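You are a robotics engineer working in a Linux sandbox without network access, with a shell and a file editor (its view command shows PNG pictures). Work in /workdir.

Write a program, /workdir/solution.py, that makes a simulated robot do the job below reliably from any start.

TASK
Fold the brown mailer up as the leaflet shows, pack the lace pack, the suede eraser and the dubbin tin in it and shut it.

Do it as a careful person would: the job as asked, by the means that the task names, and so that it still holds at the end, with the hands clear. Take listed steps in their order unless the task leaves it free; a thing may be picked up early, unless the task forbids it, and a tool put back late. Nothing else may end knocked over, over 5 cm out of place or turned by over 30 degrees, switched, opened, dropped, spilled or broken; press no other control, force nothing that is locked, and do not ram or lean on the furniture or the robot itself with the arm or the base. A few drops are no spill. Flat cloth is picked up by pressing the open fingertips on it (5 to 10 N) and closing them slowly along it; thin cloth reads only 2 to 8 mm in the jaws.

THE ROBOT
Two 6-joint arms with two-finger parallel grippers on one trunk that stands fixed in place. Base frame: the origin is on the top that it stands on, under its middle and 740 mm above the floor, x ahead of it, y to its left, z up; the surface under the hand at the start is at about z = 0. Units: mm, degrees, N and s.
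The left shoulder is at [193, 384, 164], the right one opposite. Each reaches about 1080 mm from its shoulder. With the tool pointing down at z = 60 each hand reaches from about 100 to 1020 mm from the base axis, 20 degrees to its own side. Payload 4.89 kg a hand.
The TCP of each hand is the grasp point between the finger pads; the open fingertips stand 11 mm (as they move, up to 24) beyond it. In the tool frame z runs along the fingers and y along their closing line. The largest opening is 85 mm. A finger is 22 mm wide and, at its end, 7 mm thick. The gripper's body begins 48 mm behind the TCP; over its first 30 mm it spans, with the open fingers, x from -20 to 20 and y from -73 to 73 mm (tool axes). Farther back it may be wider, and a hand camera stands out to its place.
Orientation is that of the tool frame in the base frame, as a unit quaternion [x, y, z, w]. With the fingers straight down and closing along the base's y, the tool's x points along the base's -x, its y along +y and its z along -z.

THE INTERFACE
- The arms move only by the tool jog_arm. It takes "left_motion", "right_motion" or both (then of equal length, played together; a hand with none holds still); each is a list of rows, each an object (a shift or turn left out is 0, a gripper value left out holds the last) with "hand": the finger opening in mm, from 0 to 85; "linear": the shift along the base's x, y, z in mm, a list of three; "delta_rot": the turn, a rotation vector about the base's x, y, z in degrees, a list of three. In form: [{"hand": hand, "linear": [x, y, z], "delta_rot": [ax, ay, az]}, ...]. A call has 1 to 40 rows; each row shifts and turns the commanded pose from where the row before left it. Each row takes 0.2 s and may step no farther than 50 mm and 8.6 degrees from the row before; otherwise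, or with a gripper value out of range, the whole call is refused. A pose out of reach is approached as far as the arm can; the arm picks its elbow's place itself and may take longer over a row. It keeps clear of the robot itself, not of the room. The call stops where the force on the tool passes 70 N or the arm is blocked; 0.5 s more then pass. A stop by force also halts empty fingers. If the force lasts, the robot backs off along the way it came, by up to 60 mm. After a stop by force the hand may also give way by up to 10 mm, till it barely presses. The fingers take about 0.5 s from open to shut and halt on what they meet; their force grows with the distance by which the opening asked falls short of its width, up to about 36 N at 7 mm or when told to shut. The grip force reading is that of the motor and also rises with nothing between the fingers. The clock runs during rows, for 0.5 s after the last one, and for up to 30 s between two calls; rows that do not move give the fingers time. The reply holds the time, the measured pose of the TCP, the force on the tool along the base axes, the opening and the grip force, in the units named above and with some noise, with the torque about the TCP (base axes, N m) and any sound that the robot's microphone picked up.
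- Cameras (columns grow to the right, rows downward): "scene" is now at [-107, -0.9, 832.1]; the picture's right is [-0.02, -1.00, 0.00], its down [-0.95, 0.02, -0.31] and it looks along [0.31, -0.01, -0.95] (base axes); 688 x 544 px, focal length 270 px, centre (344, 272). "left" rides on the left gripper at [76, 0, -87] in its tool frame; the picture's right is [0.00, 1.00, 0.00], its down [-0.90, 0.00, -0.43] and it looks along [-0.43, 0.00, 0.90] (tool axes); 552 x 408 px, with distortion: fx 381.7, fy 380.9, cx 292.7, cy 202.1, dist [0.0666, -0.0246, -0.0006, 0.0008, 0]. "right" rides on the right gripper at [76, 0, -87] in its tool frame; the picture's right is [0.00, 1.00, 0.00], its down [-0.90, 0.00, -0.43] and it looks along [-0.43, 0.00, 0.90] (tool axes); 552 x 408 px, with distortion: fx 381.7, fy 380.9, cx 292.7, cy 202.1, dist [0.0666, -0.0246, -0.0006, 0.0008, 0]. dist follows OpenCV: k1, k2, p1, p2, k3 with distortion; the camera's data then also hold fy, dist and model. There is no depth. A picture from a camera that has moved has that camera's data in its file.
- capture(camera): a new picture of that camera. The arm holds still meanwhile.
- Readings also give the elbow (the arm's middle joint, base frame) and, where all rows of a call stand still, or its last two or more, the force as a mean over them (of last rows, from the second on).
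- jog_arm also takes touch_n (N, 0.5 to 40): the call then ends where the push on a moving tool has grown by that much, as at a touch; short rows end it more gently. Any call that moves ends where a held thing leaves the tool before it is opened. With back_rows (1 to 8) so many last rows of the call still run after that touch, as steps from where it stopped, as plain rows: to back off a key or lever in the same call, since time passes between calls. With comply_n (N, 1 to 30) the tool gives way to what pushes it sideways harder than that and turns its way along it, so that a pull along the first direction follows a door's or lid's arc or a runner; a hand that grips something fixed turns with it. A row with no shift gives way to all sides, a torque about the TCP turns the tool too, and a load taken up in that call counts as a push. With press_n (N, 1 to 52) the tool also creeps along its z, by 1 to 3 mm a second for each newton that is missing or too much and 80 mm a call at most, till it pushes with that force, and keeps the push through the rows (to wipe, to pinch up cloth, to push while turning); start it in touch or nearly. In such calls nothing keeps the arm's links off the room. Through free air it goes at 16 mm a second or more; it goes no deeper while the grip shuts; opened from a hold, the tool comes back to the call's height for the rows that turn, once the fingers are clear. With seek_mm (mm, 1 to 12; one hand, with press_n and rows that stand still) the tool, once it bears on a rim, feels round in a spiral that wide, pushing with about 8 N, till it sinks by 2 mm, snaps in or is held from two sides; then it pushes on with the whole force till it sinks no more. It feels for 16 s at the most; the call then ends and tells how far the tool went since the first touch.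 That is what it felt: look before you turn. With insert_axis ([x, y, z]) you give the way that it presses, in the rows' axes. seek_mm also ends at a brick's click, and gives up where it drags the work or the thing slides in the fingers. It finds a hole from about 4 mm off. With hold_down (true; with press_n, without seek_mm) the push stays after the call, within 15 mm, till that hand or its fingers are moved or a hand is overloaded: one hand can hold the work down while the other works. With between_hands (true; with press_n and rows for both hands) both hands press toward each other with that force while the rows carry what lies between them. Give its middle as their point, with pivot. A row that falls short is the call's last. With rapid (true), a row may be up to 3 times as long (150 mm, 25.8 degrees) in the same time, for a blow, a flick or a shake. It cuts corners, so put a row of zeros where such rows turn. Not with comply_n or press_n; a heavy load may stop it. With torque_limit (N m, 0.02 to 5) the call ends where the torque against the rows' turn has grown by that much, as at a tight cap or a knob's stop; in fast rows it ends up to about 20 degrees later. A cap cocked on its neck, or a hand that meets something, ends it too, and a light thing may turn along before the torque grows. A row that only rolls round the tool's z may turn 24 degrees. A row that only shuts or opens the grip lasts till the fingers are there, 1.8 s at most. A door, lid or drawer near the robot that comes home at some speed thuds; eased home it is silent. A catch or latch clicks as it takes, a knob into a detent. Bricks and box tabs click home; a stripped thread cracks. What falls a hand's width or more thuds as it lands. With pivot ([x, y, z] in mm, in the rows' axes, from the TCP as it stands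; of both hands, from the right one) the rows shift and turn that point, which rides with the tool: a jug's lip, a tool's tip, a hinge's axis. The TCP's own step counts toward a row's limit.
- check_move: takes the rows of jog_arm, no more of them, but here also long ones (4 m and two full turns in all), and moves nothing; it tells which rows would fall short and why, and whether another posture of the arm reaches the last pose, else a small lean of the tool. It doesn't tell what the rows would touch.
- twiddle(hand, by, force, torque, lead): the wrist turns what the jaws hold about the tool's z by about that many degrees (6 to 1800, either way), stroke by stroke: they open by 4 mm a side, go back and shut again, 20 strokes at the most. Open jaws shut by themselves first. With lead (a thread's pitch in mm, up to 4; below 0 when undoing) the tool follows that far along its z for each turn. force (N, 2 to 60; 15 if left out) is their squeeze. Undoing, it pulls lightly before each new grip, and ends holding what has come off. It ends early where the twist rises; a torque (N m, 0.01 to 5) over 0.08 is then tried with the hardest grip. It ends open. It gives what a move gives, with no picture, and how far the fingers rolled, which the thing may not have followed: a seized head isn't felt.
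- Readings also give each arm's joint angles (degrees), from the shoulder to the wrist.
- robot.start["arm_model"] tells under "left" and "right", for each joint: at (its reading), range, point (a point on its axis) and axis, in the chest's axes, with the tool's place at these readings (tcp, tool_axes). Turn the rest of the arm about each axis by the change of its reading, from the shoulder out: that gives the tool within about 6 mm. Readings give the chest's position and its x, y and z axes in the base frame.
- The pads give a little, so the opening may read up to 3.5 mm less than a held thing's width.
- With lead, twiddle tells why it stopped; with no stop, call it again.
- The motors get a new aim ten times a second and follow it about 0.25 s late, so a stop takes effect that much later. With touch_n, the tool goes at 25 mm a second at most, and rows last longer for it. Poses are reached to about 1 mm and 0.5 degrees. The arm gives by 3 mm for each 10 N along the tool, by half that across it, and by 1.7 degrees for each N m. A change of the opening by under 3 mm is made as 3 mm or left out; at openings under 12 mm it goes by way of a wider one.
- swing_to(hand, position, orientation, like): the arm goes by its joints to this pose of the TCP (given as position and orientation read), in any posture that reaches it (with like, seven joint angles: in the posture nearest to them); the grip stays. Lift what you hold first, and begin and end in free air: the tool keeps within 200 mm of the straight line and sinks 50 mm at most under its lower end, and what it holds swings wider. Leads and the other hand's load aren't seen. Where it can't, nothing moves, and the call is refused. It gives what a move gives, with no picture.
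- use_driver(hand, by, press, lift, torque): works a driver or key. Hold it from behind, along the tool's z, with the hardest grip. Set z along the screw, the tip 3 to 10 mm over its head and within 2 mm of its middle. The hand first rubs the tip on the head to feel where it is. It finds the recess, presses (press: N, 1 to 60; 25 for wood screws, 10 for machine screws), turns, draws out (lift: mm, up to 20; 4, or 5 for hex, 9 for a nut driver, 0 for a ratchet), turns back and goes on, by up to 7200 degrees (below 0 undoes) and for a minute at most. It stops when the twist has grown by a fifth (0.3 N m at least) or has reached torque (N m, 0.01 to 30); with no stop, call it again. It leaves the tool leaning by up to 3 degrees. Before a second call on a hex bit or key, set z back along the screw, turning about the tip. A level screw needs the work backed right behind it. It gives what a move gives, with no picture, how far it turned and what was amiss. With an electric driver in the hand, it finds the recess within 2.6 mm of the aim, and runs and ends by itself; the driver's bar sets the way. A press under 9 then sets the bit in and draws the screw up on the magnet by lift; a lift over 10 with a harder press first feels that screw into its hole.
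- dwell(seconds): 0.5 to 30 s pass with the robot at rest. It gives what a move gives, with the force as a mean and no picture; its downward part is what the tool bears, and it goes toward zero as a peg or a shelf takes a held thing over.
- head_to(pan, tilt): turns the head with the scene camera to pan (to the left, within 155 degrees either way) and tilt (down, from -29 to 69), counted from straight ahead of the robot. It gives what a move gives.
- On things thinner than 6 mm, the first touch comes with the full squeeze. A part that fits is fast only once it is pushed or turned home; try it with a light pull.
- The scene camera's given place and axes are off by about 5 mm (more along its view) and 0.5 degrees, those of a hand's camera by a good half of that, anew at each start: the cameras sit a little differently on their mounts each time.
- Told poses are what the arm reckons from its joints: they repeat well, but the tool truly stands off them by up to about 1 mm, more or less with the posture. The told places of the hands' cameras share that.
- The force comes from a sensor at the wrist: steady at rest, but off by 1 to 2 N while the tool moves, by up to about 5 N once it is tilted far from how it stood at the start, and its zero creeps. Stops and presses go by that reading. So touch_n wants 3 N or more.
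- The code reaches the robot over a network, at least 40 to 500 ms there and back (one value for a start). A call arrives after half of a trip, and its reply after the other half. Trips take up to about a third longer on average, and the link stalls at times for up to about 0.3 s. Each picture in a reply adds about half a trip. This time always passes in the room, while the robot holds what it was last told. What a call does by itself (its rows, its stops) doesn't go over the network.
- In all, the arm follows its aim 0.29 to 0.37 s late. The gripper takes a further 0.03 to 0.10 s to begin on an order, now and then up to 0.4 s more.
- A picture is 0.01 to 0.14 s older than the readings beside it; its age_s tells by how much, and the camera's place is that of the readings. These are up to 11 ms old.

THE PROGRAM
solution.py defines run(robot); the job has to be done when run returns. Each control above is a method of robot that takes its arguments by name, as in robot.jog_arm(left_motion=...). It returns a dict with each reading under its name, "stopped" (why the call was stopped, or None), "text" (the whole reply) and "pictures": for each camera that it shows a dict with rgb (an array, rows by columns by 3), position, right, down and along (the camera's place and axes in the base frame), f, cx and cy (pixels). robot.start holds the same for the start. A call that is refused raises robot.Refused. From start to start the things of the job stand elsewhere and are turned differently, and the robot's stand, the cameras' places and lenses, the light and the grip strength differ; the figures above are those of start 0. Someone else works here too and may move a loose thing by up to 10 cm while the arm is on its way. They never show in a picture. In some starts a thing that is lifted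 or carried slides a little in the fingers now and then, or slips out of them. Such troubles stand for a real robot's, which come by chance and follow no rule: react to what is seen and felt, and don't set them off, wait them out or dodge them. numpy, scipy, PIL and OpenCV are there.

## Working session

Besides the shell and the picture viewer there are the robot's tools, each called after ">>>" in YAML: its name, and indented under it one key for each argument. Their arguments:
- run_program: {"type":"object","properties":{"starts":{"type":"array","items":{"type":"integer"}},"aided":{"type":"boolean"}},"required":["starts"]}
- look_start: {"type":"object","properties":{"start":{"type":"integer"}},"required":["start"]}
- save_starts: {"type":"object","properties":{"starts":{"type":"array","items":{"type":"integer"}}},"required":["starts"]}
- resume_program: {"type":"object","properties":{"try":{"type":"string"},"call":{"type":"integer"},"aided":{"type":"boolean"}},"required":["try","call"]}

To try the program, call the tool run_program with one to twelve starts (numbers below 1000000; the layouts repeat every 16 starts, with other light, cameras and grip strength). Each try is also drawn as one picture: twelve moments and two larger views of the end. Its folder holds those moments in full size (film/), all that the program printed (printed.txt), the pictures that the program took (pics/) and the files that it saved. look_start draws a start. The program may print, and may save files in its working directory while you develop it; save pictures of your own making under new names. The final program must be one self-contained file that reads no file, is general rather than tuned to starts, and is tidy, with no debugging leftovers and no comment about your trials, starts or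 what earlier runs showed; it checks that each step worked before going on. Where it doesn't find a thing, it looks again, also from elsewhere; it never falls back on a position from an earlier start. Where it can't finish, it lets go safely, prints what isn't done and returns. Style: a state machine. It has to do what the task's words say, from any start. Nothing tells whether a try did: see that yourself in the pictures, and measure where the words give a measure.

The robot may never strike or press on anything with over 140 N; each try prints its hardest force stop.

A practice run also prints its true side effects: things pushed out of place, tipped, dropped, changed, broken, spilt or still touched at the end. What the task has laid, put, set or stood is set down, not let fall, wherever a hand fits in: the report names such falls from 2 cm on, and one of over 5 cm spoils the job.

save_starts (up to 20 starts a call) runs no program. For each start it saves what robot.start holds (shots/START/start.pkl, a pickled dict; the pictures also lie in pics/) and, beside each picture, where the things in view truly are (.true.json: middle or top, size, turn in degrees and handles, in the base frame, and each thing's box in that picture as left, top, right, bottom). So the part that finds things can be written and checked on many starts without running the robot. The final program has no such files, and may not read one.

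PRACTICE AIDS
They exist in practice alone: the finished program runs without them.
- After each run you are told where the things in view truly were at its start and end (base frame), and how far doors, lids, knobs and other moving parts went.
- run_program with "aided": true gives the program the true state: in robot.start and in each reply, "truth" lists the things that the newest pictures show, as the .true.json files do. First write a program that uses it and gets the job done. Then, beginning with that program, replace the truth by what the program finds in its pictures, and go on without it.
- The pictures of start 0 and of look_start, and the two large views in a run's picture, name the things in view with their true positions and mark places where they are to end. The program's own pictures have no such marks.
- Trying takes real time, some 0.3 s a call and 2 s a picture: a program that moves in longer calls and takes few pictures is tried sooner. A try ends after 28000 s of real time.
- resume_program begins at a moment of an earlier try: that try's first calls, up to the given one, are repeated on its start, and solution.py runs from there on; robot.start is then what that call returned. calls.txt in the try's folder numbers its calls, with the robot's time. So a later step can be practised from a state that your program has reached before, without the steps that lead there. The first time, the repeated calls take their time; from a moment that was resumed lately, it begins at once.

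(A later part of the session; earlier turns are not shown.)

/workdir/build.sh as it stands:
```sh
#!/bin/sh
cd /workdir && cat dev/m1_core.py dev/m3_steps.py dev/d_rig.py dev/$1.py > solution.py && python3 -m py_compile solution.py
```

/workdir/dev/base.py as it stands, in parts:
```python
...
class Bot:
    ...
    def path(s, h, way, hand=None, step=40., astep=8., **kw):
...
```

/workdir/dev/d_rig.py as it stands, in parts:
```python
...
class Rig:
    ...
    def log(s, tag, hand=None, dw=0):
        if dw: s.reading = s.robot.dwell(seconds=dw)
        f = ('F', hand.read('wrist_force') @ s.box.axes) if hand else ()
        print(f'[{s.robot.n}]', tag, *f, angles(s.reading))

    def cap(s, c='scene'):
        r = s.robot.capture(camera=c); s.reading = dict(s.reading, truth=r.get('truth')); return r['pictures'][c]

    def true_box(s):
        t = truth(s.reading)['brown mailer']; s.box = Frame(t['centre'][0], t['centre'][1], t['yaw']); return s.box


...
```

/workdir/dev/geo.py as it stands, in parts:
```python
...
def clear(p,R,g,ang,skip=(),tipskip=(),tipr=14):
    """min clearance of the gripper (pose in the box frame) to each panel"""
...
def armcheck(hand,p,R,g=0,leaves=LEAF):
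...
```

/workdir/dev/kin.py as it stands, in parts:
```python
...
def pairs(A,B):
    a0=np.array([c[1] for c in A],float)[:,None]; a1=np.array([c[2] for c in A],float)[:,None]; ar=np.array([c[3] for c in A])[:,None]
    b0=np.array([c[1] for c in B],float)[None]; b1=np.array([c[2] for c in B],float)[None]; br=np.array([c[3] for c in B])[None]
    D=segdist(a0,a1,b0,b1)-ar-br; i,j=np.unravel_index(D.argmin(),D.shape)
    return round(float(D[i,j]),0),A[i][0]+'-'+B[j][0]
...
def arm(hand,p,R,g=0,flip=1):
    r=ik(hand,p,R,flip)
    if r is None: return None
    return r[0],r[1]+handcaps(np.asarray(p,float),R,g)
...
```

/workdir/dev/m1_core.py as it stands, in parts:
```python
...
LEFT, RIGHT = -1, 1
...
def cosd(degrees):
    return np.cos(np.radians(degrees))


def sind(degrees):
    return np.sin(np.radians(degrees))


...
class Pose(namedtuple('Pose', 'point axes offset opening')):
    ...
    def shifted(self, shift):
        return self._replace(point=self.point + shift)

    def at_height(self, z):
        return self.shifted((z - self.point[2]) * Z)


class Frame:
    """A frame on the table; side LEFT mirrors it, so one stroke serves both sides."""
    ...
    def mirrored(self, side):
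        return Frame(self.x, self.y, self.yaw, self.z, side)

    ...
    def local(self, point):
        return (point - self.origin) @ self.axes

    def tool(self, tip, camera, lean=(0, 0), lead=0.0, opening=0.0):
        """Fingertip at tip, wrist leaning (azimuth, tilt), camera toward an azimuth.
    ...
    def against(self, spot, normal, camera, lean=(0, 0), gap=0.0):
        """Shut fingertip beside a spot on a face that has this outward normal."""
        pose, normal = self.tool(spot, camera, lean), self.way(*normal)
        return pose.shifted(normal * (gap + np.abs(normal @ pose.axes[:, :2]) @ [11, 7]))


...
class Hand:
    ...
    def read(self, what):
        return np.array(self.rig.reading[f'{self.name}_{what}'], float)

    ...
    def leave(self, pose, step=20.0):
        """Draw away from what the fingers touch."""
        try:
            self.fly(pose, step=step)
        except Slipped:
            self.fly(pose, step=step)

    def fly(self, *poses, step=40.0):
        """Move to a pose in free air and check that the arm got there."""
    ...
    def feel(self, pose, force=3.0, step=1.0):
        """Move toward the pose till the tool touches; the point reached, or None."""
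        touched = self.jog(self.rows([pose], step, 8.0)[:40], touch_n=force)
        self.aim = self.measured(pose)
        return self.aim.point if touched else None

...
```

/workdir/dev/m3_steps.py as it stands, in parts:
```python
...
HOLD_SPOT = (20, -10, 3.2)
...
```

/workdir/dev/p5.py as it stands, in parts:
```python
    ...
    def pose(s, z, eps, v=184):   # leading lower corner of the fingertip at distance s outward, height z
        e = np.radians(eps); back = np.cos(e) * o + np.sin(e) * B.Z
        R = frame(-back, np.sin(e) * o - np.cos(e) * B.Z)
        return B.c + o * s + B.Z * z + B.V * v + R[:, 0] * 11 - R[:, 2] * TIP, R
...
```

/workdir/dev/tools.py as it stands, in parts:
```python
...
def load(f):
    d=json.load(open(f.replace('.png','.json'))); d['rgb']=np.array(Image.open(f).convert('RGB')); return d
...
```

>>> resume_program:
  try: "023_start0"
  call: 47
  aided: true

```text
start 0: the program ran to its end; ended at 191 s after 37 calls; force stops 0; side effects: kit box left inner is still touched; picture: runs/024_start0/film.png
truly, at the start (base frame, mm): brown mailer middle [152.0, -126.0, 2.0], turned -92.0 degrees; lace pack middle [188.0, 274.0, 12.0], turned -89.0 degrees; brown mailer inside top [156.0, -126.0, 3.0], turned -92.0 degrees; suede eraser middle [132.0, 271.0, 12.0], turned -84.0 degrees; dubbin tin middle [64.0, 267.0, 13.0], turned -87.0 degrees; mailer leaflet middle [542.0, -4.0, 133.0], turned -85.0 degrees; brown mailer left lid wing middle [332.0, -29.0, 2.0], turned to 0.0 degrees (shut 90.0, open 0.0); brown mailer left back ear middle [244.0, -22.0, 2.0], turned to 0.0 degrees (shut 90.0, open 0.0); orange t-shirt middle [351.0, 300.0, 30.0], its own corners (two of the hem, then the upper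 outer ends) [[274.0, 321.0, 2.0], [340.0, 271.0, 4.0], [339.0, 214.0, 1.0], [296.0, 389.0, 1.0]], the middle of its top edge [450.0, 275.0, 9.0], 18% lying open; brown mailer tuck flap middle [412.0, -137.0, 2.0], turned to -0.0 degrees (shut 90.0, open 0.0); brown mailer lid middle [329.0, -133.0, 2.0], turned to -0.0 degrees (shut 90.0, open 0.0); brown mailer left inner wall middle [161.0, 81.0, 2.0], turned to 0.0 degrees (shut 90.0, open 0.0); brown mailer left wall top middle [159.0, 41.0, 2.0], turned to 0.0 degrees (shut 90.0, open 0.0); brown mailer left outer wall middle [158.0, 0.0, 2.0], turned to -0.0 degrees (shut 90.0, open 0.0); brown mailer back wall middle [241.0, -129.0, 2.0], turned to -0.0 degrees (shut 90.0, open 0.0); door middle [664.0, 950.0, 259.0], turned to 0.0 degrees (shut 0.0, open 100.0)
truly, at the end (base frame, mm): brown mailer middle [181.0, -121.0, 2.0], turned -91.0 degrees; brown mailer inside top [185.0, -121.0, 3.0], turned -91.0 degrees; suede eraser middle [132.0, 271.0, 12.0], turned -84.0 degrees; dubbin tin middle [64.0, 267.0, 13.0], turned -87.0 degrees; brown mailer left inner wall middle [184.0, 86.0, 1.0], turned to 0.6 degrees (shut 90.0, open 0.0); brown mailer left wall top middle [183.0, 46.0, 2.0], turned to -0.5 degrees (shut 90.0, open 0.0); brown mailer back wall middle [224.0, -121.0, 38.0], turned to 102.6 degrees (shut 90.0, open 0.0); brown mailer left outer wall middle [183.0, 5.0, 2.0], turned to -0.0 degrees (shut 90.0, open 0.0); brown mailer lid middle [204.0, -121.0, 123.0], turned to 1.3 degrees (shut 90.0, open 0.0); brown mailer right back ear middle [238.0, -222.0, 40.0], turned to -45.3 degrees (shut 90.0, open 0.0); brown mailer left back ear middle [242.0, -20.0, 40.0], turned to -45.3 degrees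 (shut 90.0, open 0.0); brown mailer left front ear middle [95.0, -11.0, 2.0], turned to 0.1 degrees (shut 90.0, open 0.0); brown mailer right lid wing middle [202.0, -225.0, 122.0], turned to 0.0 degrees (shut 90.0, open 0.0); brown mailer left lid wing middle [205.0, -16.0, 122.0], turned to -0.0 degrees (shut 90.0, open 0.0); brown mailer tuck flap middle [183.0, -121.0, 204.0], turned to 1.2 degrees (shut 90.0, open 0.0); brown mailer right outer wall middle [179.0, -247.0, 2.0], turned to 0.1 degrees (shut 90.0, open 0.0)
truly, parts that move: brown mailer left lid wing turns from 90 (shut) to 0 (open) degrees: 0 at the start, 0 to 0 on the way, -0 at the end; brown mailer left back ear turns from 90 (shut) to 0 (open) degrees: 0 at the start, -78.8 to 0 on the way, -45.3 at the end; brown mailer tuck flap turns from 90 (shut) to 0 (open) degrees: -0 at the start, -0 to 1.6 on the way, 1.2 at the end; brown mailer lid turns from 90 (shut) to 0 (open) degrees: -0 at the start, -0 to 10.4 on the way, 1.3 at the end; brown mailer left inner wall turns from 90 (shut) to 0 (open) degrees: 0 at the start, 0 to 0.7 on the way, 0.6 at the end; brown mailer left wall top turns from 90 (shut) to 0 (open) degrees: 0 at the start, -0.7 to 0 on the way, -0.5 at the end; brown mailer left outer wall turns from 90 (shut) to 0 (open) degrees: -0 at the start, -0 to 0.1 on the way, -0 at the end; brown mailer back wall turns from 90 (shut) to 0 (open) degrees: -0 at the start, -0 to 164 on the way, 102.6 at the end
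[1] P1 M[186.0, -120.0, 2.0] y-89.0 t0 | BW=95 L=1 TF=1
[3] 110 F [ 1.3  3.3 -0.3] M[182.0, -120.0, 2.0] y-91.0 t0 | BW=105 L=1 TF=1
[5] 120 F [-0.   4.4 -0.4] M[181.0, -120.0, 2.0] y-91.0 t0 | BW=115 L=1 TF=1
[7] 126 F [0.8 3.  0.4] M[181.0, -120.0, 2.0] y-91.0 t0 | BW=121 L=1 TF=1
[9] 132 F [-0.5  3.3  0.7] M[181.0, -120.0, 2.0] y-91.0 t0 | BW=128 L=1
[11] 138 F [0.8 3.4 0.2] M[181.0, -120.0, 2.0] y-91.0 t0 | BW=133 L=1
[13] 144 F [0.6 4.4 4. ] M[180.0, -120.0, 2.0] y-91.0 t0 | BW=139 LBE=-5 L=1 RBE=-5
[15] 10 F [0.7 2.1 7.5] M[180.0, -120.0, 2.0] y-91.0 t0 | BW=142 LBE=-11 L=1 RBE=-11
[17] 20 F [-0.2  1.7 18. ] M[180.0, -120.0, 2.0] y-91.0 t0 | BW=148 LBE=-26 L=1 RBE=-26
[19] 30 F [ 0.2 -0.7 24.3] M[180.0, -120.0, 2.0] y-91.0 t0 | BW=156 LBE=-52 L=1 RBE=-52
[21] 40 F [ 0.6 -4.1 39.5] M[180.0, -120.0, 2.0] y-91.0 t0 | BW=163 LBE=-79 L=1 RBE=-79
[23] 50 F [ 4.8 -8.  57.2] M[180.0, -120.0, 2.0] y-91.0 t0 | BW=164 LBE=-79 L=1 RBE=-79
[28] back F [ 0.1  0.8 -0.6] M[180.0, -121.0, 2.0] y-91.0 t0 | BW=102 LBE=-44 L=1 RBE=-44 TF=1
[32] again F [ 2.8 -3.1 49.9] M[181.0, -120.0, 2.0] y-91.0 t0 | BW=164 LBE=-79 L=1 RBE=-79
[37] back F [-0.4  1.2 -0.7] M[181.0, -121.0, 2.0] y-91.0 t0 | BW=103 LBE=-45 L=1 RBE=-45 TF=1
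```

```bash
cd /workdir
cat > dev/chk.py <<'EOF'
import sys; sys.path.insert(0,'/workdir/dev')
exec(open('/workdir/dev/m1_core.py').read())
import geo,kin
np.set_printoptions(precision=1,suppress=True)
def check(tag,hand,B,pose,ang,other=None,n=2,**kw):
    """pose in base frame; B an unmirrored frame"""
    p,R=pose.tcp,pose.axes
    r=geo.armcheck(hand,p,R,pose.opening)
    if r is None: print(tag,'no ik'); return
    c=geo.clear(B.local(p),B.axes.T@R,pose.opening,ang,**kw)[:n]
    o=''
    if other is not None:
        r2=kin.arm('left' if hand=='right' else 'right',other.tcp,other.axes,other.opening)
        o=kin.pairs(r['caps'],r2[1])
    print(f"{tag} {hand[0]} el{r['q'][2]:.0f} q6 {r['q'][4]:.0f} q7 {r['q'][5]:.0f} self{r['self']} post{r['post'][0]} leaf{r['leaf']} low{r['low']}",c,o)
EOF
cat > dev/t4.py <<'EOF'
from chk import *
B=Frame(300,-75,-90)
def ear_pose(M,end,a,d,h,cam,lean):
    # end=+1 back, -1 front ; a ear angle
    return M.against((85+d*cosd(a)+1.6*sind(a), end*(51.5-d*sind(a)+1.6*cosd(a)), h),(sind(a),end*cosd(a),0),cam,lean)
for side,hand,q in ((RIGHT,'right','R'),(LEFT,'left','L')):
  M=B.mirrored(side)
  for a,cam,lean in ((-45,30,(30,40)),(-30,10,(10,42)),(0,0,(0,42)),(45,0,(0,42)),(90,-10,(-10,42)),(120,-30,(-30,42)),(140,-45,(-45,42)),(160,-55,(-55,42)),(160,-70,(-70,35)),(160,-90,(-90,25))):
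    check(f'BE {a}',hand,B,ear_pose(M,1,a,32,16,cam,lean),{'B':90,'F':90,q+'BE':a},tipskip=(q+'BE',),n=3)
EOF
cd dev; python3 t4.py
```

```text
BE -45 r el134 q6 58 q7 -133 self(78.0, 'w3-fa') post185.0 leaf-2 low134 [(-1.6, 'RBE', 'fin'), (21.5, 'B', 'fin'), (25.5, 'RO', 'fin')] 
BE -30 r el145 q6 52 q7 -119 self(76.0, 'w3-fa') post191.0 leaf25 low129 [(-1.5, 'RBE', 'fin'), (13.2, 'RW', 'lamp'), (17.8, 'RO', 'fin')] 
BE 0 r el153 q6 50 q7 -112 self(67.0, 'w2-ua') post197.0 leaf42 low129 [(-0.5, 'RBE', 'fin'), (3.2, 'RW', 'lamp'), (5.4, 'RO', 'fin')] 
BE 45 r el156 q6 50 q7 -114 self(48.0, 'w2-ua') post199.0 leaf60 low129 [(2.6, 'RW', 'lamp'), (5.2, 'RBE', 'fin'), (5.4, 'RO', 'fin')] 
BE 90 r el164 q6 48 q7 -98 self(-3.0, 'w2-ua') post196.0 leaf86 low129 [(5.4, 'RO', 'fin'), (9.8, 'RBE', 'fin'), (12.0, 'RFE', 'link')] 
BE 120 r el173 q6 52 q7 -61 self(-58.0, 'w2-ua0') post187.0 leaf108 low129 [(-1.6, 'RFE', 'palm'), (3.3, 'F', 'link'), (5.4, 'RO', 'fin')] 
BE 140 r el171 q6 66 q7 -30 self(-40.0, 'w2-ua0') post181.0 leaf105 low104 [(-1.6, 'F', 'link'), (-1.6, 'RFE', 'palm'), (5.4, 'floor', 'fin')] 
BE 160 r el166 q6 79 q7 -12 self(-9.0, 'w2-ua0') post185.0 leaf98 low95 [(-1.5, 'RFE', 'body'), (-1.3, 'F', 'palm'), (5.4, 'floor', 'fin')] 
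BE 160 r el160 q6 96 q7 9 self(32.0, 'w2-ua0') post185.0 leaf96 low126 [(0.7, 'F', 'link'), (6.5, 'floor', 'fin'), (7.9, 'RFE', 'body')] 
BE 160 r el150 q6 105 q7 34 self(81.0, 'w3-fa') post167.0 leaf98 low163 [(4.7, 'RBE', 'link'), (8.2, 'floor', 'fin'), (11.9, 'B', 'fin')] 
BE -45 l el127 q6 52 q7 -109 self(76.0, 'w3-fa') post182.0 leaf-1 low134 [(-1.6, 'LBE', 'fin'), (21.5, 'B', 'fin'), (25.5, 'LO', 'fin')] 
BE -30 l el139 q6 48 q7 -87 self(74.0, 'w3-fa') post181.0 leaf15 low129 [(-1.5, 'LBE', 'fin'), (13.2, 'LW', 'lamp'), (17.8, 'LO', 'fin')] 
BE 0 l el146 q6 49 q7 -74 self(74.0, 'w3-fa') post181.0 leaf45 low129 [(-0.5, 'LBE', 'fin'), (3.2, 'LW', 'lamp'), (5.4, 'LO', 'fin')] 
BE 45 l el149 q6 49 q7 -73 self(74.0, 'w3-fa') post181.0 leaf62 low129 [(2.6, 'LW', 'lamp'), (5.2, 'LBE', 'fin'), (5.4, 'LO', 'fin')] 
BE 90 l el152 q6 54 q7 -53 self(69.0, 'w3-fa') post185.0 leaf82 low125 [(5.4, 'LO', 'fin'), (9.8, 'LBE', 'fin'), (12.0, 'LFE', 'link')] 
BE 120 l el151 q6 72 q7 -22 self(61.0, 'w3-fa') post173.0 leaf102 low99 [(-1.6, 'LFE', 'palm'), (3.3, 'F', 'link'), (5.4, 'LO', 'fin')] 
BE 140 l el148 q6 88 q7 -2 self(65.0, 'w3-fa') post136.0 leaf101 low93 [(-1.6, 'F', 'link'), (-1.6, 'LFE', 'palm'), (5.4, 'floor', 'fin')] 
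BE 160 l el144 q6 98 q7 9 self(71.0, 'w3-fa') post110.0 leaf96 low94 [(-1.5, 'LFE', 'body'), (-1.3, 'F', 'palm'), (5.4, 'floor', 'fin')] 
BE 160 l el138 q6 108 q7 27 self(79.0, 'w3-fa') post92.0 leaf94 low133 [(0.7, 'F', 'link'), (6.5, 'floor', 'fin'), (7.9, 'LFE', 'body')] 
BE 160 l el129 q6 110 q7 51 self(79.0, 'w3-fa') post108.0 leaf96 low163 [(4.7, 'LBE', 'link'), (8.2, 'floor', 'fin'), (11.9, 'B', 'fin')] 
```

```bash
cd /workdir; cat > dev/t4.py <<'EOF'
from chk import *
import itertools
B=Frame(305,-72,-88)
def ear_pose(M,end,a,d,h,cam,lean):
    return M.against((85+d*cosd(a)+1.6*sind(a), end*(51.5-d*sind(a)+1.6*cosd(a)), h),(sind(a),end*cosd(a),0),cam,lean)
def score(pose,ang,tip):
    r=geo.armcheck('right',pose.tcp,pose.axes,0,[geo.LEAF[0],geo.LEAF[11],geo.LEAF[13]])
    if r is None: return -99,None
    c=geo.clear(B.local(pose.tcp),B.axes.T@pose.axes,0,ang,tipskip=(tip,'floor','RO','B'),skip=('LO','LT','LI','LW','LBE','LFE','flap','RT'))
    c=[x for x in c if not (x[1]==tip and x[2]=='fin' and x[0]>-1)]
    return min(c[0][0],(157-r['q'][2])*2,r['leaf']-5,r['self'][0]-10),(c[0],r['q'][2],r['q'][5],r['leaf'])
M=B
for a in (-40,-20,0,30,60,80,100,120,140,160):
    res=[]
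    for laz,t,dc in itertools.product(range(-120,61,15),(10,18,26,34,42,48),(-30,0,30)):
        if a<40 and (laz<-30 or t<30): continue
        if a>90 and laz>0: continue
        s,i=score(ear_pose(M,1,a,30,14,laz+dc,(laz,t)),{'B':90,'F':90,'RBE':a},'RBE'); res.append((round(s,1),laz,t,laz+dc,i))
    res.sort(key=lambda x:-x[0]); print(a,[r[:4] for r in res[:7]],res[0][4])
EOF
cd dev; time python3 t4.py
```

```text
-40 [(-1.4, 0, 34, 30), (-1.5, -15, 34, -15), (-1.5, -15, 42, -45), (-1.5, -15, 42, -15), (-1.5, 0, 42, 0), (-1.5, 15, 34, 15), (-1.6, -15, 34, -45)] ((-1.4, 'RBE', 'fin'), np.float64(147.0), np.float64(-135.0), 14)
-20 [(4, 15, 42, 15), (-1.1, 15, 34, 15), (-1.3, 30, 34, 0), (-1.4, -15, 34, -15), (-1.4, -15, 42, -15), (-1.5, -15, 34, 15), (-1.5, 0, 34, 0)] ((9.5, 'RW', 'lamp'), np.float64(141.0), np.float64(-124.0), 9)
0 [(9.1, 0, 48, 0), (8, 15, 48, -15), (6.7, 0, 42, 30), (2, 30, 42, 0), (1.2, 0, 42, 0), (-0.6, 0, 34, 0), (-0.9, 0, 42, -30)] ((9.1, 'table', 'cam'), np.float64(151.0), np.float64(-119.0), 33)
30 [(13.1, 15, 42, -15), (13.1, 30, 42, 0), (11.0, 15, 48, -15), (11, 30, 48, 0), (9.1, 15, 48, 15), (np.float64(8.0), 0, 42, -30), (np.float64(8.0), 0, 42, 30)] ((13.1, 'RO', 'fin'), np.float64(145.0), np.float64(-89.0), 36)
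60 [(11.0, 30, 48, 0), (10.2, 15, 48, -15), (10, 45, 48, 15), (9.3, 45, 42, 15), (7.9, 30, 42, 0), (5, 60, 42, 30), (4.6, 15, 42, 45)] ((11.0, 'RO', 'fin'), np.float64(137.0), np.float64(-102.0), 26)
80 [(9.6, 45, 48, 15), (8.2, 30, 48, 0), (3, 60, 48, 30), (2.7, 45, 42, 15), (2.5, 15, 48, -15), (np.float64(2.0), 0, 42, 0), (1.4, 0, 34, 0)] ((9.6, 'RW', 'palm'), np.float64(130.0), np.float64(-110.0), 21)
100 [(0.2, 0, 34, 0), (np.float64(0.0), -15, 26, -15), (np.float64(0.0), 0, 42, 0), (np.float64(0.0), 0, 42, 30), (np.float64(0.0), 0, 48, -30), (np.float64(0.0), 0, 48, 0), (-1.0, -45, 18, -45)] ((0.2, 'RW', 'body'), np.float64(155.0), np.float64(-99.0), 76)
120 [(2.9, -120, 18, -120), (np.float64(2.0), 0, 42, 0), (0.6, -45, 18, -45), (0.5, -120, 26, -120), (np.float64(0.0), 0, 48, 0), (-0.1, 0, 48, 30), (-0.3, 0, 34, 0)] ((2.9, 'lid', 'lamp'), np.float64(143.0), np.float64(63.0), 96)
140 [(3.0, -90, 34, -90), (2.2, -105, 26, -75), (np.float64(2.0), -75, 26, -75), (1.9, -60, 18, -60), (0.9, -120, 34, -90), (0.9, -90, 18, -60), (np.float64(0.0), 0, 48, 0)] ((3.0, 'RBE', 'link'), np.float64(155.0), np.float64(32.0), 97)
160 [(10.8, -105, 26, -75), (7.7, -120, 34, -90), (6.2, -90, 34, -90), (np.float64(6.0), -75, 26, -75), (4.3, -90, 26, -90), (3.2, -120, 26, -90), (3.2, -75, 26, -105)] ((10.8, 'F', 'link'), np.float64(146.0), np.float64(18.0), 89)
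real	0m13.467s
user	0m12.833s
sys	0m0.800s
```

```bash
cd /workdir; cat > dev/t5.py <<'EOF'
from chk import *
B=Frame(305,-70,-89); ML=B.mirrored(LEFT)
hold=ML.tool((155,0,3.2),0,(0,28),lead=11)
for F in (0,60,90,120,155): check(f'hold F{F}','left',B,hold,dict(B=90,F=F),skip=('LO','LT','LI'))
P1=Frame(205,-115,-84)
for a in (40,90,110,130,155): check(f'hold B{a}','left',P1,P1.mirrored(LEFT).tool((155,0,3.2),0,(0,28),lead=11),dict(B=a),skip=('LO','LT','LI'))
def front(a,rad,tilt,u=-40):
    return B.against((u,-51.5-rad*cosd(a)-1.6*sind(a),1.6+rad*sind(a)-1.6*cosd(a)),(0,-1,0),-90,(-90,tilt))
for a,rad,t in ((0,76.5,0),(30,76.5,0),(55,76.5,0),(90,58,0),(120,58,5),(140,58,10),(155,58,14)):
    check(f'front {a}','right',B,front(a,rad,t),dict(B=90,F=a),other=hold,tipskip=('F',))
def ear_pose(M,end,a,d,h,cam,lean):
    return M.against((85+d*cosd(a)+1.6*sind(a), end*(51.5-d*sind(a)+1.6*cosd(a)), h),(sind(a),end*cosd(a),0),cam,lean)
for a,az in ((-30,10),(-15,10),(0,10),(45,8),(90,0),(110,-4),(125,-8),(135,-10),(145,-12)):
    check(f'BE {a}','right',B,ear_pose(B,1,a,34,14,az,(az,45)),{'B':90,'F':90,'RBE':a},tipskip=('RBE',),n=3)
for a,cam,lean in ((-30,-90,(0,0)),(0,-90,(0,0)),(45,-90,(0,0)),(90,-90,(0,0)),(120,-90,(0,0)),(135,-90,(0,0)),(145,-90,(0,0)),(0,0,(0,0)),(45,0,(0,0)),(90,0,(0,0)),(120,0,(0,0)),(135,0,(0,0)),(120,0,(0,30)),(135,0,(0,30)),(135,10,(10,45))):
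    check(f'FE {a} {cam} {lean}','right',B,ear_pose(B,-1,a,32,14,cam,lean),{'B':90,'F':90,'RBE':70,'RFE':a},tipskip=('RFE',),n=3)
EOF
cd dev; python3 t5.py
```

```text
hold F0 l el151 q6 64 q7 -68 self(78.0, 'w3-fa') post184.0 leaf97 low150 [(26.9, 'LBE', 'link'), (32.8, 'table', 'link')] 
hold F60 l el151 q6 64 q7 -68 self(78.0, 'w3-fa') post184.0 leaf97 low150 [(26.9, 'LBE', 'link'), (32.8, 'table', 'link')] 
hold F90 l el151 q6 64 q7 -68 self(78.0, 'w3-fa') post184.0 leaf97 low150 [(26.9, 'LBE', 'link'), (26.9, 'LFE', 'link')] 
hold F120 l el151 q6 64 q7 -68 self(78.0, 'w3-fa') post184.0 leaf97 low150 [(13.9, 'LFE', 'link'), (26.9, 'LBE', 'link')] 
hold F155 l el151 q6 64 q7 -68 self(78.0, 'w3-fa') post184.0 leaf97 low150 [(6.3, 'LFE', 'fin'), (26.9, 'LBE', 'link')] 
hold B40 l el156 q6 71 q7 -42 self(50.0, 'w2-ua') post81.0 leaf189 low150 [(32.8, 'table', 'link'), (44.5, 'LBE', 'fin')] 
hold B90 l el156 q6 71 q7 -42 self(50.0, 'w2-ua') post81.0 leaf189 low150 [(26.9, 'LBE', 'link'), (32.8, 'table', 'link')] 
hold B110 l el156 q6 71 q7 -42 self(50.0, 'w2-ua') post81.0 leaf189 low150 [(2.6, 'LW', 'lamp'), (17.8, 'LBE', 'link')] 
hold B130 l el156 q6 71 q7 -42 self(50.0, 'w2-ua') post81.0 leaf189 low150 [(14.0, 'LBE', 'link'), (21.9, 'LW', 'palm')] 
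hold B155 l el156 q6 71 q7 -42 self(50.0, 'w2-ua') post81.0 leaf189 low150 [(6.3, 'LBE', 'fin'), (25.5, 'LW', 'link')] 
front 0 r el138 q6 90 q7 54 self(84.0, 'w3-fa') post9.0 leaf236 low166 [(11.6, 'F', 'fin'), (33.0, 'LFE', 'fin')] (91.0, 'link-link')
front 30 r el135 q6 90 q7 53 self(85.0, 'w3-fa') post30.0 leaf248 low204 [(12.8, 'F', 'fin'), (33.3, 'LFE', 'fin')] (92.0, 'link-link')
front 55 r el132 q6 90 q7 51 self(85.0, 'w3-fa') post60.0 leaf233 low229 [(14.1, 'F', 'fin'), (33.7, 'LFE', 'fin')] (91.0, 'link-link')
front 90 r el130 q6 90 q7 46 self(85.0, 'w3-fa') post94.0 leaf191 low225 [(0.0, 'F', 'fin'), (31.0, 'LFE', 'link')] (60.0, 'link-lamp')
front 120 r el130 q6 94 q7 45 self(84.0, 'w3-fa') post105.0 leaf161 low218 [(9.0, 'F', 'fin'), (33.1, 'LFE', 'fin')] (46.0, 'link-lamp')
front 140 r el132 q6 97 q7 46 self(84.0, 'w3-fa') post106.0 leaf143 low203 [(14.3, 'F', 'fin'), (32.1, 'lid', 'lamp')] (43.0, 'link-lamp')
front 155 r el134 q6 100 q7 46 self(83.0, 'w3-fa') post105.0 leaf132 low187 [(16.9, 'F', 'fin'), (21.7, 'floor', 'fin')] (45.0, 'link-lamp')
BE -30 r el143 q6 50 q7 -121 self(75.0, 'w3-fa') post192.0 leaf12 low120 [(-1.6, 'RBE', 'fin'), (15.5, 'RW', 'lamp'), (16.7, 'table', 'cam')] 
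BE -15 r el145 q6 50 q7 -123 self(75.0, 'w3-fa') post193.0 leaf18 low120 [(-0.6, 'RBE', 'fin'), (10.6, 'RO', 'fin'), (11.8, 'RW', 'lamp')] 
BE 0 r el146 q6 50 q7 -124 self(76.0, 'w3-fa') post195.0 leaf25 low120 [(-0.7, 'RBE', 'fin'), (3.8, 'RO', 'fin'), (13.3, 'RW', 'lamp')] 
BE 45 r el151 q6 50 q7 -124 self(75.0, 'w3-fa') post197.0 leaf47 low120 [(3.0, 'RO', 'fin'), (7.4, 'RBE', 'fin'), (8.0, 'RW', 'lamp')] 
BE 90 r el158 q6 47 q7 -112 self(37.0, 'w2-ua') post195.0 leaf71 low120 [(3.0, 'RO', 'fin'), (10.5, 'RBE', 'fin'), (12.2, 'floor', 'fin')] 
BE 110 r el161 q6 46 q7 -104 self(20.0, 'w2-ua') post192.0 leaf78 low120 [(3.0, 'RO', 'fin'), (4.2, 'floor', 'fin'), (7.8, 'RFE', 'link')] 
BE 125 r el163 q6 45 q7 -96 self(7.0, 'w2-ua') post190.0 leaf82 low120 [(1.7, 'RFE', 'link'), (3.0, 'floor', 'fin'), (5.2, 'RO', 'fin')] 
BE 135 r el163 q6 45 q7 -91 self(3.0, 'w2-ua') post189.0 leaf82 low120 [(0.9, 'RFE', 'link'), (3.0, 'floor', 'fin'), (7.8, 'RW', 'palm')] 
BE 145 r el164 q6 45 q7 -86 self(0.0, 'w2-ua') post187.0 leaf82 low120 [(-1.3, 'RFE', 'link'), (3.0, 'floor', 'fin'), (4.6, 'RW', 'palm')] 
FE -30 -90 (0, 0) r el152 q6 90 q7 28 self(74.0, 'w2-ua') post160.0 leaf192 low180 [(-1.6, 'RFE', 'link'), (7.6, 'F', 'link'), (19.0, 'RO', 'fin')] 
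FE 0 -90 (0, 0) r el152 q6 90 q7 24 self(75.0, 'w2-ua') post178.0 leaf179 low180 [(-1.2, 'RFE', 'link'), (2.5, 'F', 'link'), (10.8, 'RO', 'fin')] 
FE 45 -90 (0, 0) r el150 q6 90 q7 22 self(84.0, 'w3-fa') post188.0 leaf155 low180 [(-1.5, 'RFE', 'link'), (2.4, 'F', 'link'), (10.8, 'RO', 'fin')] 
FE 90 -90 (0, 0) r el145 q6 90 q7 24 self(84.0, 'w3-fa') post188.0 leaf137 low180 [(-0.5, 'RFE', 'fin'), (6.8, 'RBE', 'link'), (10.8, 'RO', 'fin')] 
FE 120 -90 (0, 0) r el144 q6 90 q7 26 self(84.0, 'w3-fa') post180.0 leaf135 low180 [(-1.5, 'RFE', 'fin'), (4.6, 'RBE', 'link'), (10.8, 'RO', 'fin')] 
FE 135 -90 (0, 0) r el143 q6 90 q7 28 self(84.0, 'w3-fa') post174.0 leaf136 low180 [(-1.5, 'RFE', 'link'), (8.8, 'RBE', 'link'), (10.8, 'floor', 'fin')] 
FE 145 -90 (0, 0) r el143 q6 90 q7 29 self(84.0, 'w3-fa') post169.0 leaf139 low180 [(-1.5, 'RFE', 'fin'), (9.2, 'F', 'link'), (10.8, 'floor', 'fin')] 
FE 0 0 (0, 0) r el152 q6 90 q7 -67 self(77.0, 'w2-ua') post190.0 leaf157 low180 [(-0.4, 'RFE', 'fin'), (10.8, 'RO', 'fin'), (12.5, 'F', 'link')] 
FE 45 0 (0, 0) r el150 q6 90 q7 -68 self(84.0, 'w3-fa') post188.0 leaf140 low180 [(-1.5, 'RFE', 'link'), (10.2, 'RBE', 'link'), (10.8, 'RO', 'fin')] 
FE 90 0 (0, 0) r el146 q6 90 q7 -66 self(84.0, 'w3-fa') post190.0 leaf125 low180 [(-1.2, 'RBE', 'link'), (-1.2, 'RFE', 'link'), (-0.9, 'F', 'link')] 
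FE 120 0 (0, 0) r el144 q6 90 q7 -64 self(84.0, 'w3-fa') post193.0 leaf122 low180 [(-1.6, 'RFE', 'link'), (-1.3, 'RBE', 'link'), (0.7, 'F', 'link')] 
FE 135 0 (0, 0) r el143 q6 90 q7 -62 self(84.0, 'w3-fa') post195.0 leaf124 low180 [(-1.5, 'RFE', 'link'), (-0.2, 'F', 'link'), (3.3, 'RBE', 'link')] 
FE 120 0 (0, 30) r el159 q6 60 q7 -91 self(34.0, 'w2-ua') post183.0 leaf111 low152 [(-1.3, 'RBE', 'link'), (3.6, 'RFE', 'link'), (4.0, 'RW', 'link')] 
FE 135 0 (0, 30) r el158 q6 60 q7 -88 self(35.0, 'w2-ua') post182.0 leaf113 low152 [(-1.3, 'RFE', 'link'), (-1.1, 'RBE', 'link'), (-0.9, 'F', 'link')] 
FE 135 10 (10, 45) r el157 q6 48 q7 -117 self(44.0, 'w2-ua') post188.0 leaf88 low120 [(-1.5, 'RBE', 'link'), (1.3, 'RW', 'link'), (3.0, 'floor', 'fin')] 
```

```bash
cd /workdir; cat dev/e2.py; for k in 018 019 020 021 022; do echo == $k; cut -c1-150 runs/${k}_*/printed.txt | tail -12; done; ls shots shots/0; python3 - <<'EOF'
import json,glob
for k in range(16):
    fs=glob.glob(f'/workdir/shots/{k}/pics/*.true.json')
    seen={}
    for f in fs:
        d=json.load(open(f))
        for t in (d if isinstance(d,list) else d.get('things',[])):
            if 'mailer' not in t['name']: seen[t['name']]=t.get('centre')
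    print(k,seen)
EOF
```

```text
def run(robot):
    r = Rig(robot); L, R = r.left, r.right
    B = r.box = Frame(153, -126, -92.2); M = B.mirrored(LEFT)
    r.log('R', R, .5); print(R.read('opening'), R.read('torque'))
    L.aim = L.measured(M.tool((0, 0, 0), 0, lead=-11)); print(M.local(L.aim.point))
    for k in range(10):
        L.move(L.aim.shifted(M.way(-2.5, 0, 0)), step=1); r.log(k, L); print('   ', M.local(L.measured(L.aim).point), R.read('wrist_force') @ B.axes, R.read('torque') * 10)
== 018
right_wrist_force: [-0.9, 0.0, 4.8]
right_torque: [-0.17, 0.06, -0.04]
right_opening: 87.7
right_grasp_force: 1.7
right_joint angles: [37.4, 1.5, 0.0, 147.7, 149.1, 90.0, 41.3]
right_elbow: [65.1, -407.8, 589.1]
right joints allow a turn about the tool's z of: [130.0, -210.0]
chest position: [-0.2, -0.2, 163.9]
chest axes: [[1.0, 0.0001, 0.0], [-0.0001, 1.0, 0.0], [0.0, 0.0, 1.0]]
head pan, tilt: [-1.0, 71.7]
stops so far: 2, the hardest at 70 N
stopped in row 5 (right hand): the force on the tool passed it
== 019
  File "solution.py", line 286, in run
    lift_lid(r, B)
    ~~~~~~~~^^^^^^
  File "solution.py", line 208, in lift_lid
    u0 = M.local(L.feel(P(62, v0, z0 + .3), step=.7))[0]; print(z0, u0)
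         ~~~~~~~^^^^^^^^^^^^^^^^^^^^^^^^^^^^^^^^^^^^^
  File "solution.py", line 81, in local
    return (point - self.origin) @ self.axes
            ~~~~~~^~~~~~~~~~~~~
TypeError: unsupported operand type(s) for -: 'NoneType' and 'float'
== 020
  File "solution.py", line 296, in run
    lift_lid(r, B)
    ~~~~~~~~^^^^^^
  File "solution.py", line 216, in lift_lid
    u0 = M.local(L.feel(P(62, v0, z0 + .3), step=.7))[0]; print(z0, u0)
         ~~~~~~~^^^^^^^^^^^^^^^^^^^^^^^^^^^^^^^^^^^^^
  File "solution.py", line 81, in local
    return (point - self.origin) @ self.axes
            ~~~~~~^~~~~~~~~~~~~
TypeError: unsupported operand type(s) for -: 'NoneType' and 'float'
== 021
[6] 4 F [-0.2 -0.3  0.3] M[151.0, -127.0, 2.0] y-92.0 t0 | 
    [ 73.5 247.4  -0.1] [-0.8  1.6  6. ] [ 1.8  0.3 -0.5]
[7] 5 F [ 0.  -0.1  0.3] M[151.0, -127.0, 2.0] y-92.0 t0 | 
    [ 71.1 247.8  -0.1] [-0.4  1.3  6.1] [ 2.2  0.2 -0.3]
[8] 6 F [-1.1  0.3  0.5] M[151.0, -127.0, 2.0] y-93.0 t0 | 
    [ 69.1 247.9  -0.3] [-0.2  1.1  6.2] [ 1.7  0.2 -0.6]
[9] 7 F [-1.3 -0.1  0.6] M[151.0, -127.0, 2.0] y-93.0 t0 | 
    [ 66.5 248.1  -0. ] [-0.5  0.7  6.1] [ 0.8 -0.2 -0.7]
[10] 8 F [-1.3  0.5  0.3] M[151.0, -128.0, 2.0] y-94.0 t0 | 
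    [ 63.8 248.4   0.3] [-0.1  0.9  6.4] [ 0.9  0.4 -1. ]
[11] 9 F [-1.6  0.2  0.1] M[151.0, -128.0, 2.0] y-94.0 t0 | 
    [ 61.8 248.7   0.2] [0.7 0.7 8.2] [ 0.3  0.6 -1.3]
== 022
  File "<frozen runpy>", line 88, in _run_code
  File "solution.py", line 298, in run
    drag_first(r, B, Frame(205, -115, -84))
    ~~~~~~~~~~^^^^^^^^^^^^^^^^^^^^^^^^^^^^^
  File "solution.py", line 232, in drag_first
    R.move(R.aim.shifted((goal.point(*HOLD_SPOT) - B.point(*HOLD_SPOT)) * [1, 1, 0]), step=6); r.log('dragged', R)
    ~~~~~~^^^^^^^^^^^^^^^^^^^^^^^^^^^^^^^^^^^^^^^^^^^^^^^^^^^^^^^^^^^^^^^^^^^^^^^^^^^^^^^^^^^
  File "solution.py", line 148, in move
    raise (Slipped if 'left the tool' in stopped else Failed)(f'{self.name} arm {stopped}')
<run_path>.Failed: right arm stopped in row 5 (right hand): the force on the tool passed its limit at 70 N (the readings are from after the stop); the
shots:
0
1
10
11
12
13
14
15
2
3
4
5
6
7
8
9

shots/0:
pics
start.pkl
0 {'lace pack': [188.0, 274.0, 12.0], 'suede eraser': [132.0, 271.0, 12.0], 'dubbin tin': [64.0, 267.0, 13.0], 'orange t-shirt': [351.0, 300.0, 30.0], 'door': [664.0, 950.0, 259.0]}
1 {'lace pack': [190.0, 260.0, 12.0], 'suede eraser': [135.0, 253.0, 12.0], 'dubbin tin': [67.0, 243.0, 13.0], 'door lever': [664.0, 661.0, 281.0], 'orange t-shirt': [351.0, 300.0, 30.0]}
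2 {'lace pack': [188.0, 237.0, 12.0], 'suede eraser': [132.0, 241.0, 12.0], 'dubbin tin': [65.0, 246.0, 13.0], 'door lever': [664.0, 661.0, 281.0], 'door': [664.0, 950.0, 259.0], 'orange t-shirt': [351.0, 300.0, 30.0]}
3 {'lace pack': [153.0, 246.0, 12.0], 'suede eraser': [98.0, 255.0, 12.0], 'dubbin tin': [31.0, 265.0, 13.0], 'orange t-shirt': [351.0, 300.0, 30.0]}
4 {'lace pack': [193.0, 256.0, 12.0], 'suede eraser': [137.0, 255.0, 12.0], 'dubbin tin': [69.0, 255.0, 13.0], 'orange t-shirt': [351.0, 300.0, 30.0]}
5 {'lace pack': [188.0, 251.0, 12.0], 'suede eraser': [133.0, 243.0, 12.0], 'dubbin tin': [65.0, 233.0, 13.0], 'orange t-shirt': [351.0, 300.0, 30.0]}
6 {'lace pack': [173.0, 254.0, 12.0], 'suede eraser': [117.0, 248.0, 12.0], 'dubbin tin': [50.0, 241.0, 13.0], 'orange t-shirt': [351.0, 300.0, 30.0]}
7 {'lace pack': [161.0, 284.0, 12.0], 'suede eraser': [105.0, 282.0, 12.0], 'dubbin tin': [37.0, 280.0, 13.0], 'orange t-shirt': [351.0, 300.0, 30.0], 'door': [664.0, 950.0, 259.0]}
8 {'lace pack': [148.0, 282.0, 12.0], 'suede eraser': [92.0, 280.0, 12.0], 'dubbin tin': [24.0, 279.0, 13.0], 'orange t-shirt': [351.0, 300.0, 30.0], 'door': [664.0, 950.0, 259.0]}
9 {'lace pack': [159.0, 259.0, 12.0], 'suede eraser': [105.0, 246.0, 12.0], 'dubbin tin': [39.0, 229.0, 13.0], 'orange t-shirt': [351.0, 300.0, 30.0]}
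10 {'lace pack': [164.0, 253.0, 12.0], 'suede eraser': [109.0, 258.0, 12.0], 'dubbin tin': [41.0, 264.0, 13.0], 'door lever': [664.0, 661.0, 281.0], 'orange t-shirt': [351.0, 300.0, 30.0]}
11 {'lace pack': [156.0, 244.0, 12.0], 'suede eraser': [102.0, 258.0, 12.0], 'dubbin tin': [36.0, 274.0, 13.0], 'door lever': [664.0, 661.0, 281.0], 'orange t-shirt': [351.0, 300.0, 30.0]}
12 {'lace pack': [164.0, 280.0, 12.0], 'suede eraser': [108.0, 275.0, 12.0], 'dubbin tin': [40.0, 268.0, 13.0], 'door lever': [664.0, 661.0, 281.0], 'orange t-shirt': [351.0, 300.0, 30.0]}
13 {'lace pack': [195.0, 245.0, 12.0], 'suede eraser': [139.0, 240.0, 12.0], 'dubbin tin': [72.0, 233.0, 13.0], 'door lever': [664.0, 661.0, 281.0], 'orange t-shirt': [351.0, 300.0, 30.0]}
14 {'lace pack': [189.0, 243.0, 12.0], 'suede eraser': [133.0, 243.0, 12.0], 'dubbin tin': [65.0, 243.0, 13.0], 'orange t-shirt': [351.0, 300.0, 30.0]}
15 {'lace pack': [183.0, 271.0, 12.0], 'suede eraser': [127.0, 267.0, 12.0], 'dubbin tin': [59.0, 262.0, 13.0], 'orange t-shirt': [351.0, 300.0, 30.0]}
```

```bash
cd /workdir; cat > dev/e5.py <<'EOF'
def carry(r, B, goal, hands, depth, step):
    """hands: list of (hand, function frame->pose)"""
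    starts = [(h, h.aim.shifted(-depth * Z)) for h in hands]
    def moved(p, s):
        T = Rotation.from_rotvec(Z * s * (goal.yaw - B.yaw), degrees=True).as_matrix()
        return p._replace(point=B.origin + s * (goal.origin - B.origin) + T @ (p.point - B.origin), axes=T @ p.axes)
    n = int(max(np.linalg.norm(moved(p, 1).point - p.point) for h, p in starts) / step) + 1
    rows = {h.name + '_motion': h.rows([p, p] + [moved(p, s) for s in np.arange(1, n + 1) / n], 50, 8) for h, p in starts}
    r.reading = r.robot.jog_arm(**rows); print(r.reading['stopped'], n)
    for h, p in starts: h.aim = moved(p, 1)
    for h in hands: r.log('carried', h)

def touch(h, pose):
    h.fly(pose.shifted(10 * Z)); h.feel(pose.shifted(-8 * Z), 3)

def run(robot):
    r = Rig(robot); L, R = r.left, r.right
    R.aim = R.aim._replace(opening=70)
    R.leave(R.aim.shifted(40 * Z)); r.cap(); B = r.true_box()
    touch(R, B.tool(HOLD_SPOT, 0, (-120, 20)))
    carry(r, B, Frame(210, -115, B.yaw), [R], 2, 5)
    R.leave(R.aim.shifted(8 * Z)); r.cap(); B = r.true_box()
    spot = lambda B: B.tool((-200, 20, 3.2), 180, (180, 10))
    L.fly(spot(B).at_height(200))
    for yaw, depth, step in ((-115, 2, 5), (-92, 2, 12), (-70, 3.5, 5), (-82, 1, 5)):
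        touch(R, B.tool(HOLD_SPOT, 0, (-120, 20))); touch(L, spot(B))
        carry(r, B, Frame(210, -115, yaw), [L, R], depth, step)
        R.leave(R.aim.shifted(10 * Z)); L.leave(L.aim.shifted(10 * Z)); r.cap(); B = r.true_box(); r.log(yaw)
EOF
./build.sh e5
```

```text
(no output)
```

>>> resume_program:
  try: "023_start0"
  call: 22
  aided: true

```text
start 0: the program ran to its end; ended at 127 s after 43 calls; force stops 0; side effects: none; picture: runs/025_start0/film.png
truly, at the start (base frame, mm): brown mailer middle [152.0, -126.0, 2.0], turned -92.0 degrees; lace pack middle [188.0, 274.0, 12.0], turned -89.0 degrees; brown mailer inside top [156.0, -126.0, 3.0], turned -92.0 degrees; suede eraser middle [132.0, 271.0, 12.0], turned -84.0 degrees; dubbin tin middle [64.0, 267.0, 13.0], turned -87.0 degrees; mailer leaflet middle [542.0, -4.0, 133.0], turned -85.0 degrees; brown mailer left lid wing middle [332.0, -29.0, 2.0], turned to 0.0 degrees (shut 90.0, open 0.0); brown mailer left back ear middle [244.0, -22.0, 2.0], turned to 0.0 degrees (shut 90.0, open 0.0); orange t-shirt middle [351.0, 300.0, 30.0], its own corners (two of the hem, then the upper outer ends) [[274.0, 321.0, 2.0], [340.0, 271.0, 4.0], [339.0, 214.0, 1.0], [296.0, 389.0, 1.0]], the middle of its top edge [450.0, 275.0, 9.0], 18% lying open; brown mailer tuck flap middle [412.0, -137.0, 2.0], turned to -0.0 degrees (shut 90.0, open 0.0); brown mailer lid middle [329.0, -133.0, 2.0], turned to -0.0 degrees (shut 90.0, open 0.0); brown mailer left inner wall middle [161.0, 81.0, 2.0], turned to 0.0 degrees (shut 90.0, open 0.0); brown mailer left wall top middle [159.0, 41.0, 2.0], turned to 0.0 degrees (shut 90.0, open 0.0); brown mailer left outer wall middle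 [158.0, 0.0, 2.0], turned to -0.0 degrees (shut 90.0, open 0.0); brown mailer back wall middle [241.0, -129.0, 2.0], turned to -0.0 degrees (shut 90.0, open 0.0); door middle [664.0, 950.0, 259.0], turned to 0.0 degrees (shut 0.0, open 100.0)
truly, at the end (base frame, mm): brown mailer middle [210.0, -116.0, 2.0], turned -87.0 degrees; brown mailer inside top [214.0, -116.0, 3.0], turned -87.0 degrees; suede eraser middle [132.0, 271.0, 12.0], turned -84.0 degrees; dubbin tin middle [64.0, 267.0, 13.0], turned -87.0 degrees; brown mailer left inner wall middle [199.0, 91.0, 2.0], turned to 0.0 degrees (shut 90.0, open 0.0); brown mailer left wall top middle [202.0, 51.0, 2.0], turned to -0.0 degrees (shut 90.0, open 0.0); brown mailer front wall middle [122.0, -120.0, 2.0], turned to 0.1 degrees (shut 90.0, open 0.0); brown mailer left outer wall middle [204.0, 10.0, 2.0], turned to 0.0 degrees (shut 90.0, open 0.0); brown mailer back wall middle [292.0, -111.0, 24.0], turned to 35.8 degrees (shut 90.0, open 0.0); brown mailer right outer wall middle [217.0, -242.0, 2.0], turned to 0.0 degrees (shut 90.0, open 0.0); brown mailer right front ear middle [129.0, -228.0, 2.0], turned to 0.1 degrees (shut 90.0, open 0.0); brown mailer left back ear middle [285.0, -4.0, 23.0], turned to -0.0 degrees (shut 90.0, open 0.0); brown mailer right back ear middle [297.0, -219.0, 23.0], turned to 0.0 degrees (shut 90.0, open 0.0); brown mailer left front ear middle [117.0, -13.0, 2.0], turned to 0.0 degrees (shut 90.0, open 0.0); brown mailer lid middle [363.0, -108.0, 75.0], turned to -0.1 degrees (shut 90.0, open 0.0); brown mailer left lid wing middle [357.0, -3.0, 74.0], turned to -0.0 degrees (shut 90.0, open 0.0)
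truly, parts that move: brown mailer left lid wing turns from 90 (shut) to 0 (open) degrees: 0 at the start, 0 to 0 on the way, -0 at the end; brown mailer left back ear turns from 90 (shut) to 0 (open) degrees: 0 at the start, 0 to 0 on the way, -0 at the end; brown mailer tuck flap turns from 90 (shut) to 0 (open) degrees: -0 at the start, -0 to 1.6 on the way, 1.4 at the end; brown mailer lid turns from 90 (shut) to 0 (open) degrees: -0 at the start, -0.1 to 10.4 on the way, -0.1 at the end; brown mailer left inner wall turns from 90 (shut) to 0 (open) degrees: 0 at the start, 0 to 0.2 on the way, 0 at the end; brown mailer left wall top turns from 90 (shut) to 0 (open) degrees: 0 at the start, -0.2 to 0 on the way, -0 at the end; brown mailer left outer wall turns from 90 (shut) to 0 (open) degrees: -0 at the start, -0 to -0 on the way, 0 at the end; brown mailer back wall turns from 90 (shut) to 0 (open) degrees: -0 at the start, -0 to 96 on the way, 35.8 at the end
None 12
[6] carried F [-0.3 -3.3  8. ] M[195.0, -117.0, 2.0] y-93.0 t0 | BW=37
None 19
[16] carried F [ 0.5 -0.7  0.2] M[206.0, -114.0, 2.0] y-100.0 t0 | BW=36
[16] carried F [ 1.  -2.1  5.4] M[206.0, -114.0, 2.0] y-100.0 t0 | BW=36
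[19] -115 M[206.0, -114.0, 2.0] y-100.0 t0 | BW=36
None 2
[24] carried F [-0.3  3.6  6. ] M[209.0, -115.0, 2.0] y-97.0 t0 | BW=36
[24] carried F [ 0.  -1.8  5.5] M[209.0, -115.0, 2.0] y-97.0 t0 | BW=36
[27] -92 M[209.0, -115.0, 2.0] y-97.0 t0 | BW=36
None 19
[32] carried F [-1.3  3.7  8.1] M[211.0, -116.0, 2.0] y-89.0 t0 | BW=36
[32] carried F [-1.6 -2.2  7.9] M[211.0, -116.0, 2.0] y-89.0 t0 | BW=36
[35] -70 M[211.0, -116.0, 2.0] y-89.0 t0 | BW=36
None 6
[40] carried F [0.9 2.1 3.2] M[211.0, -116.0, 2.0] y-87.0 t0 | BW=36
[40] carried F [0.6 0.2 3. ] M[211.0, -116.0, 2.0] y-87.0 t0 | BW=36
[43] -82 M[210.0, -116.0, 2.0] y-87.0 t0 | BW=36
```

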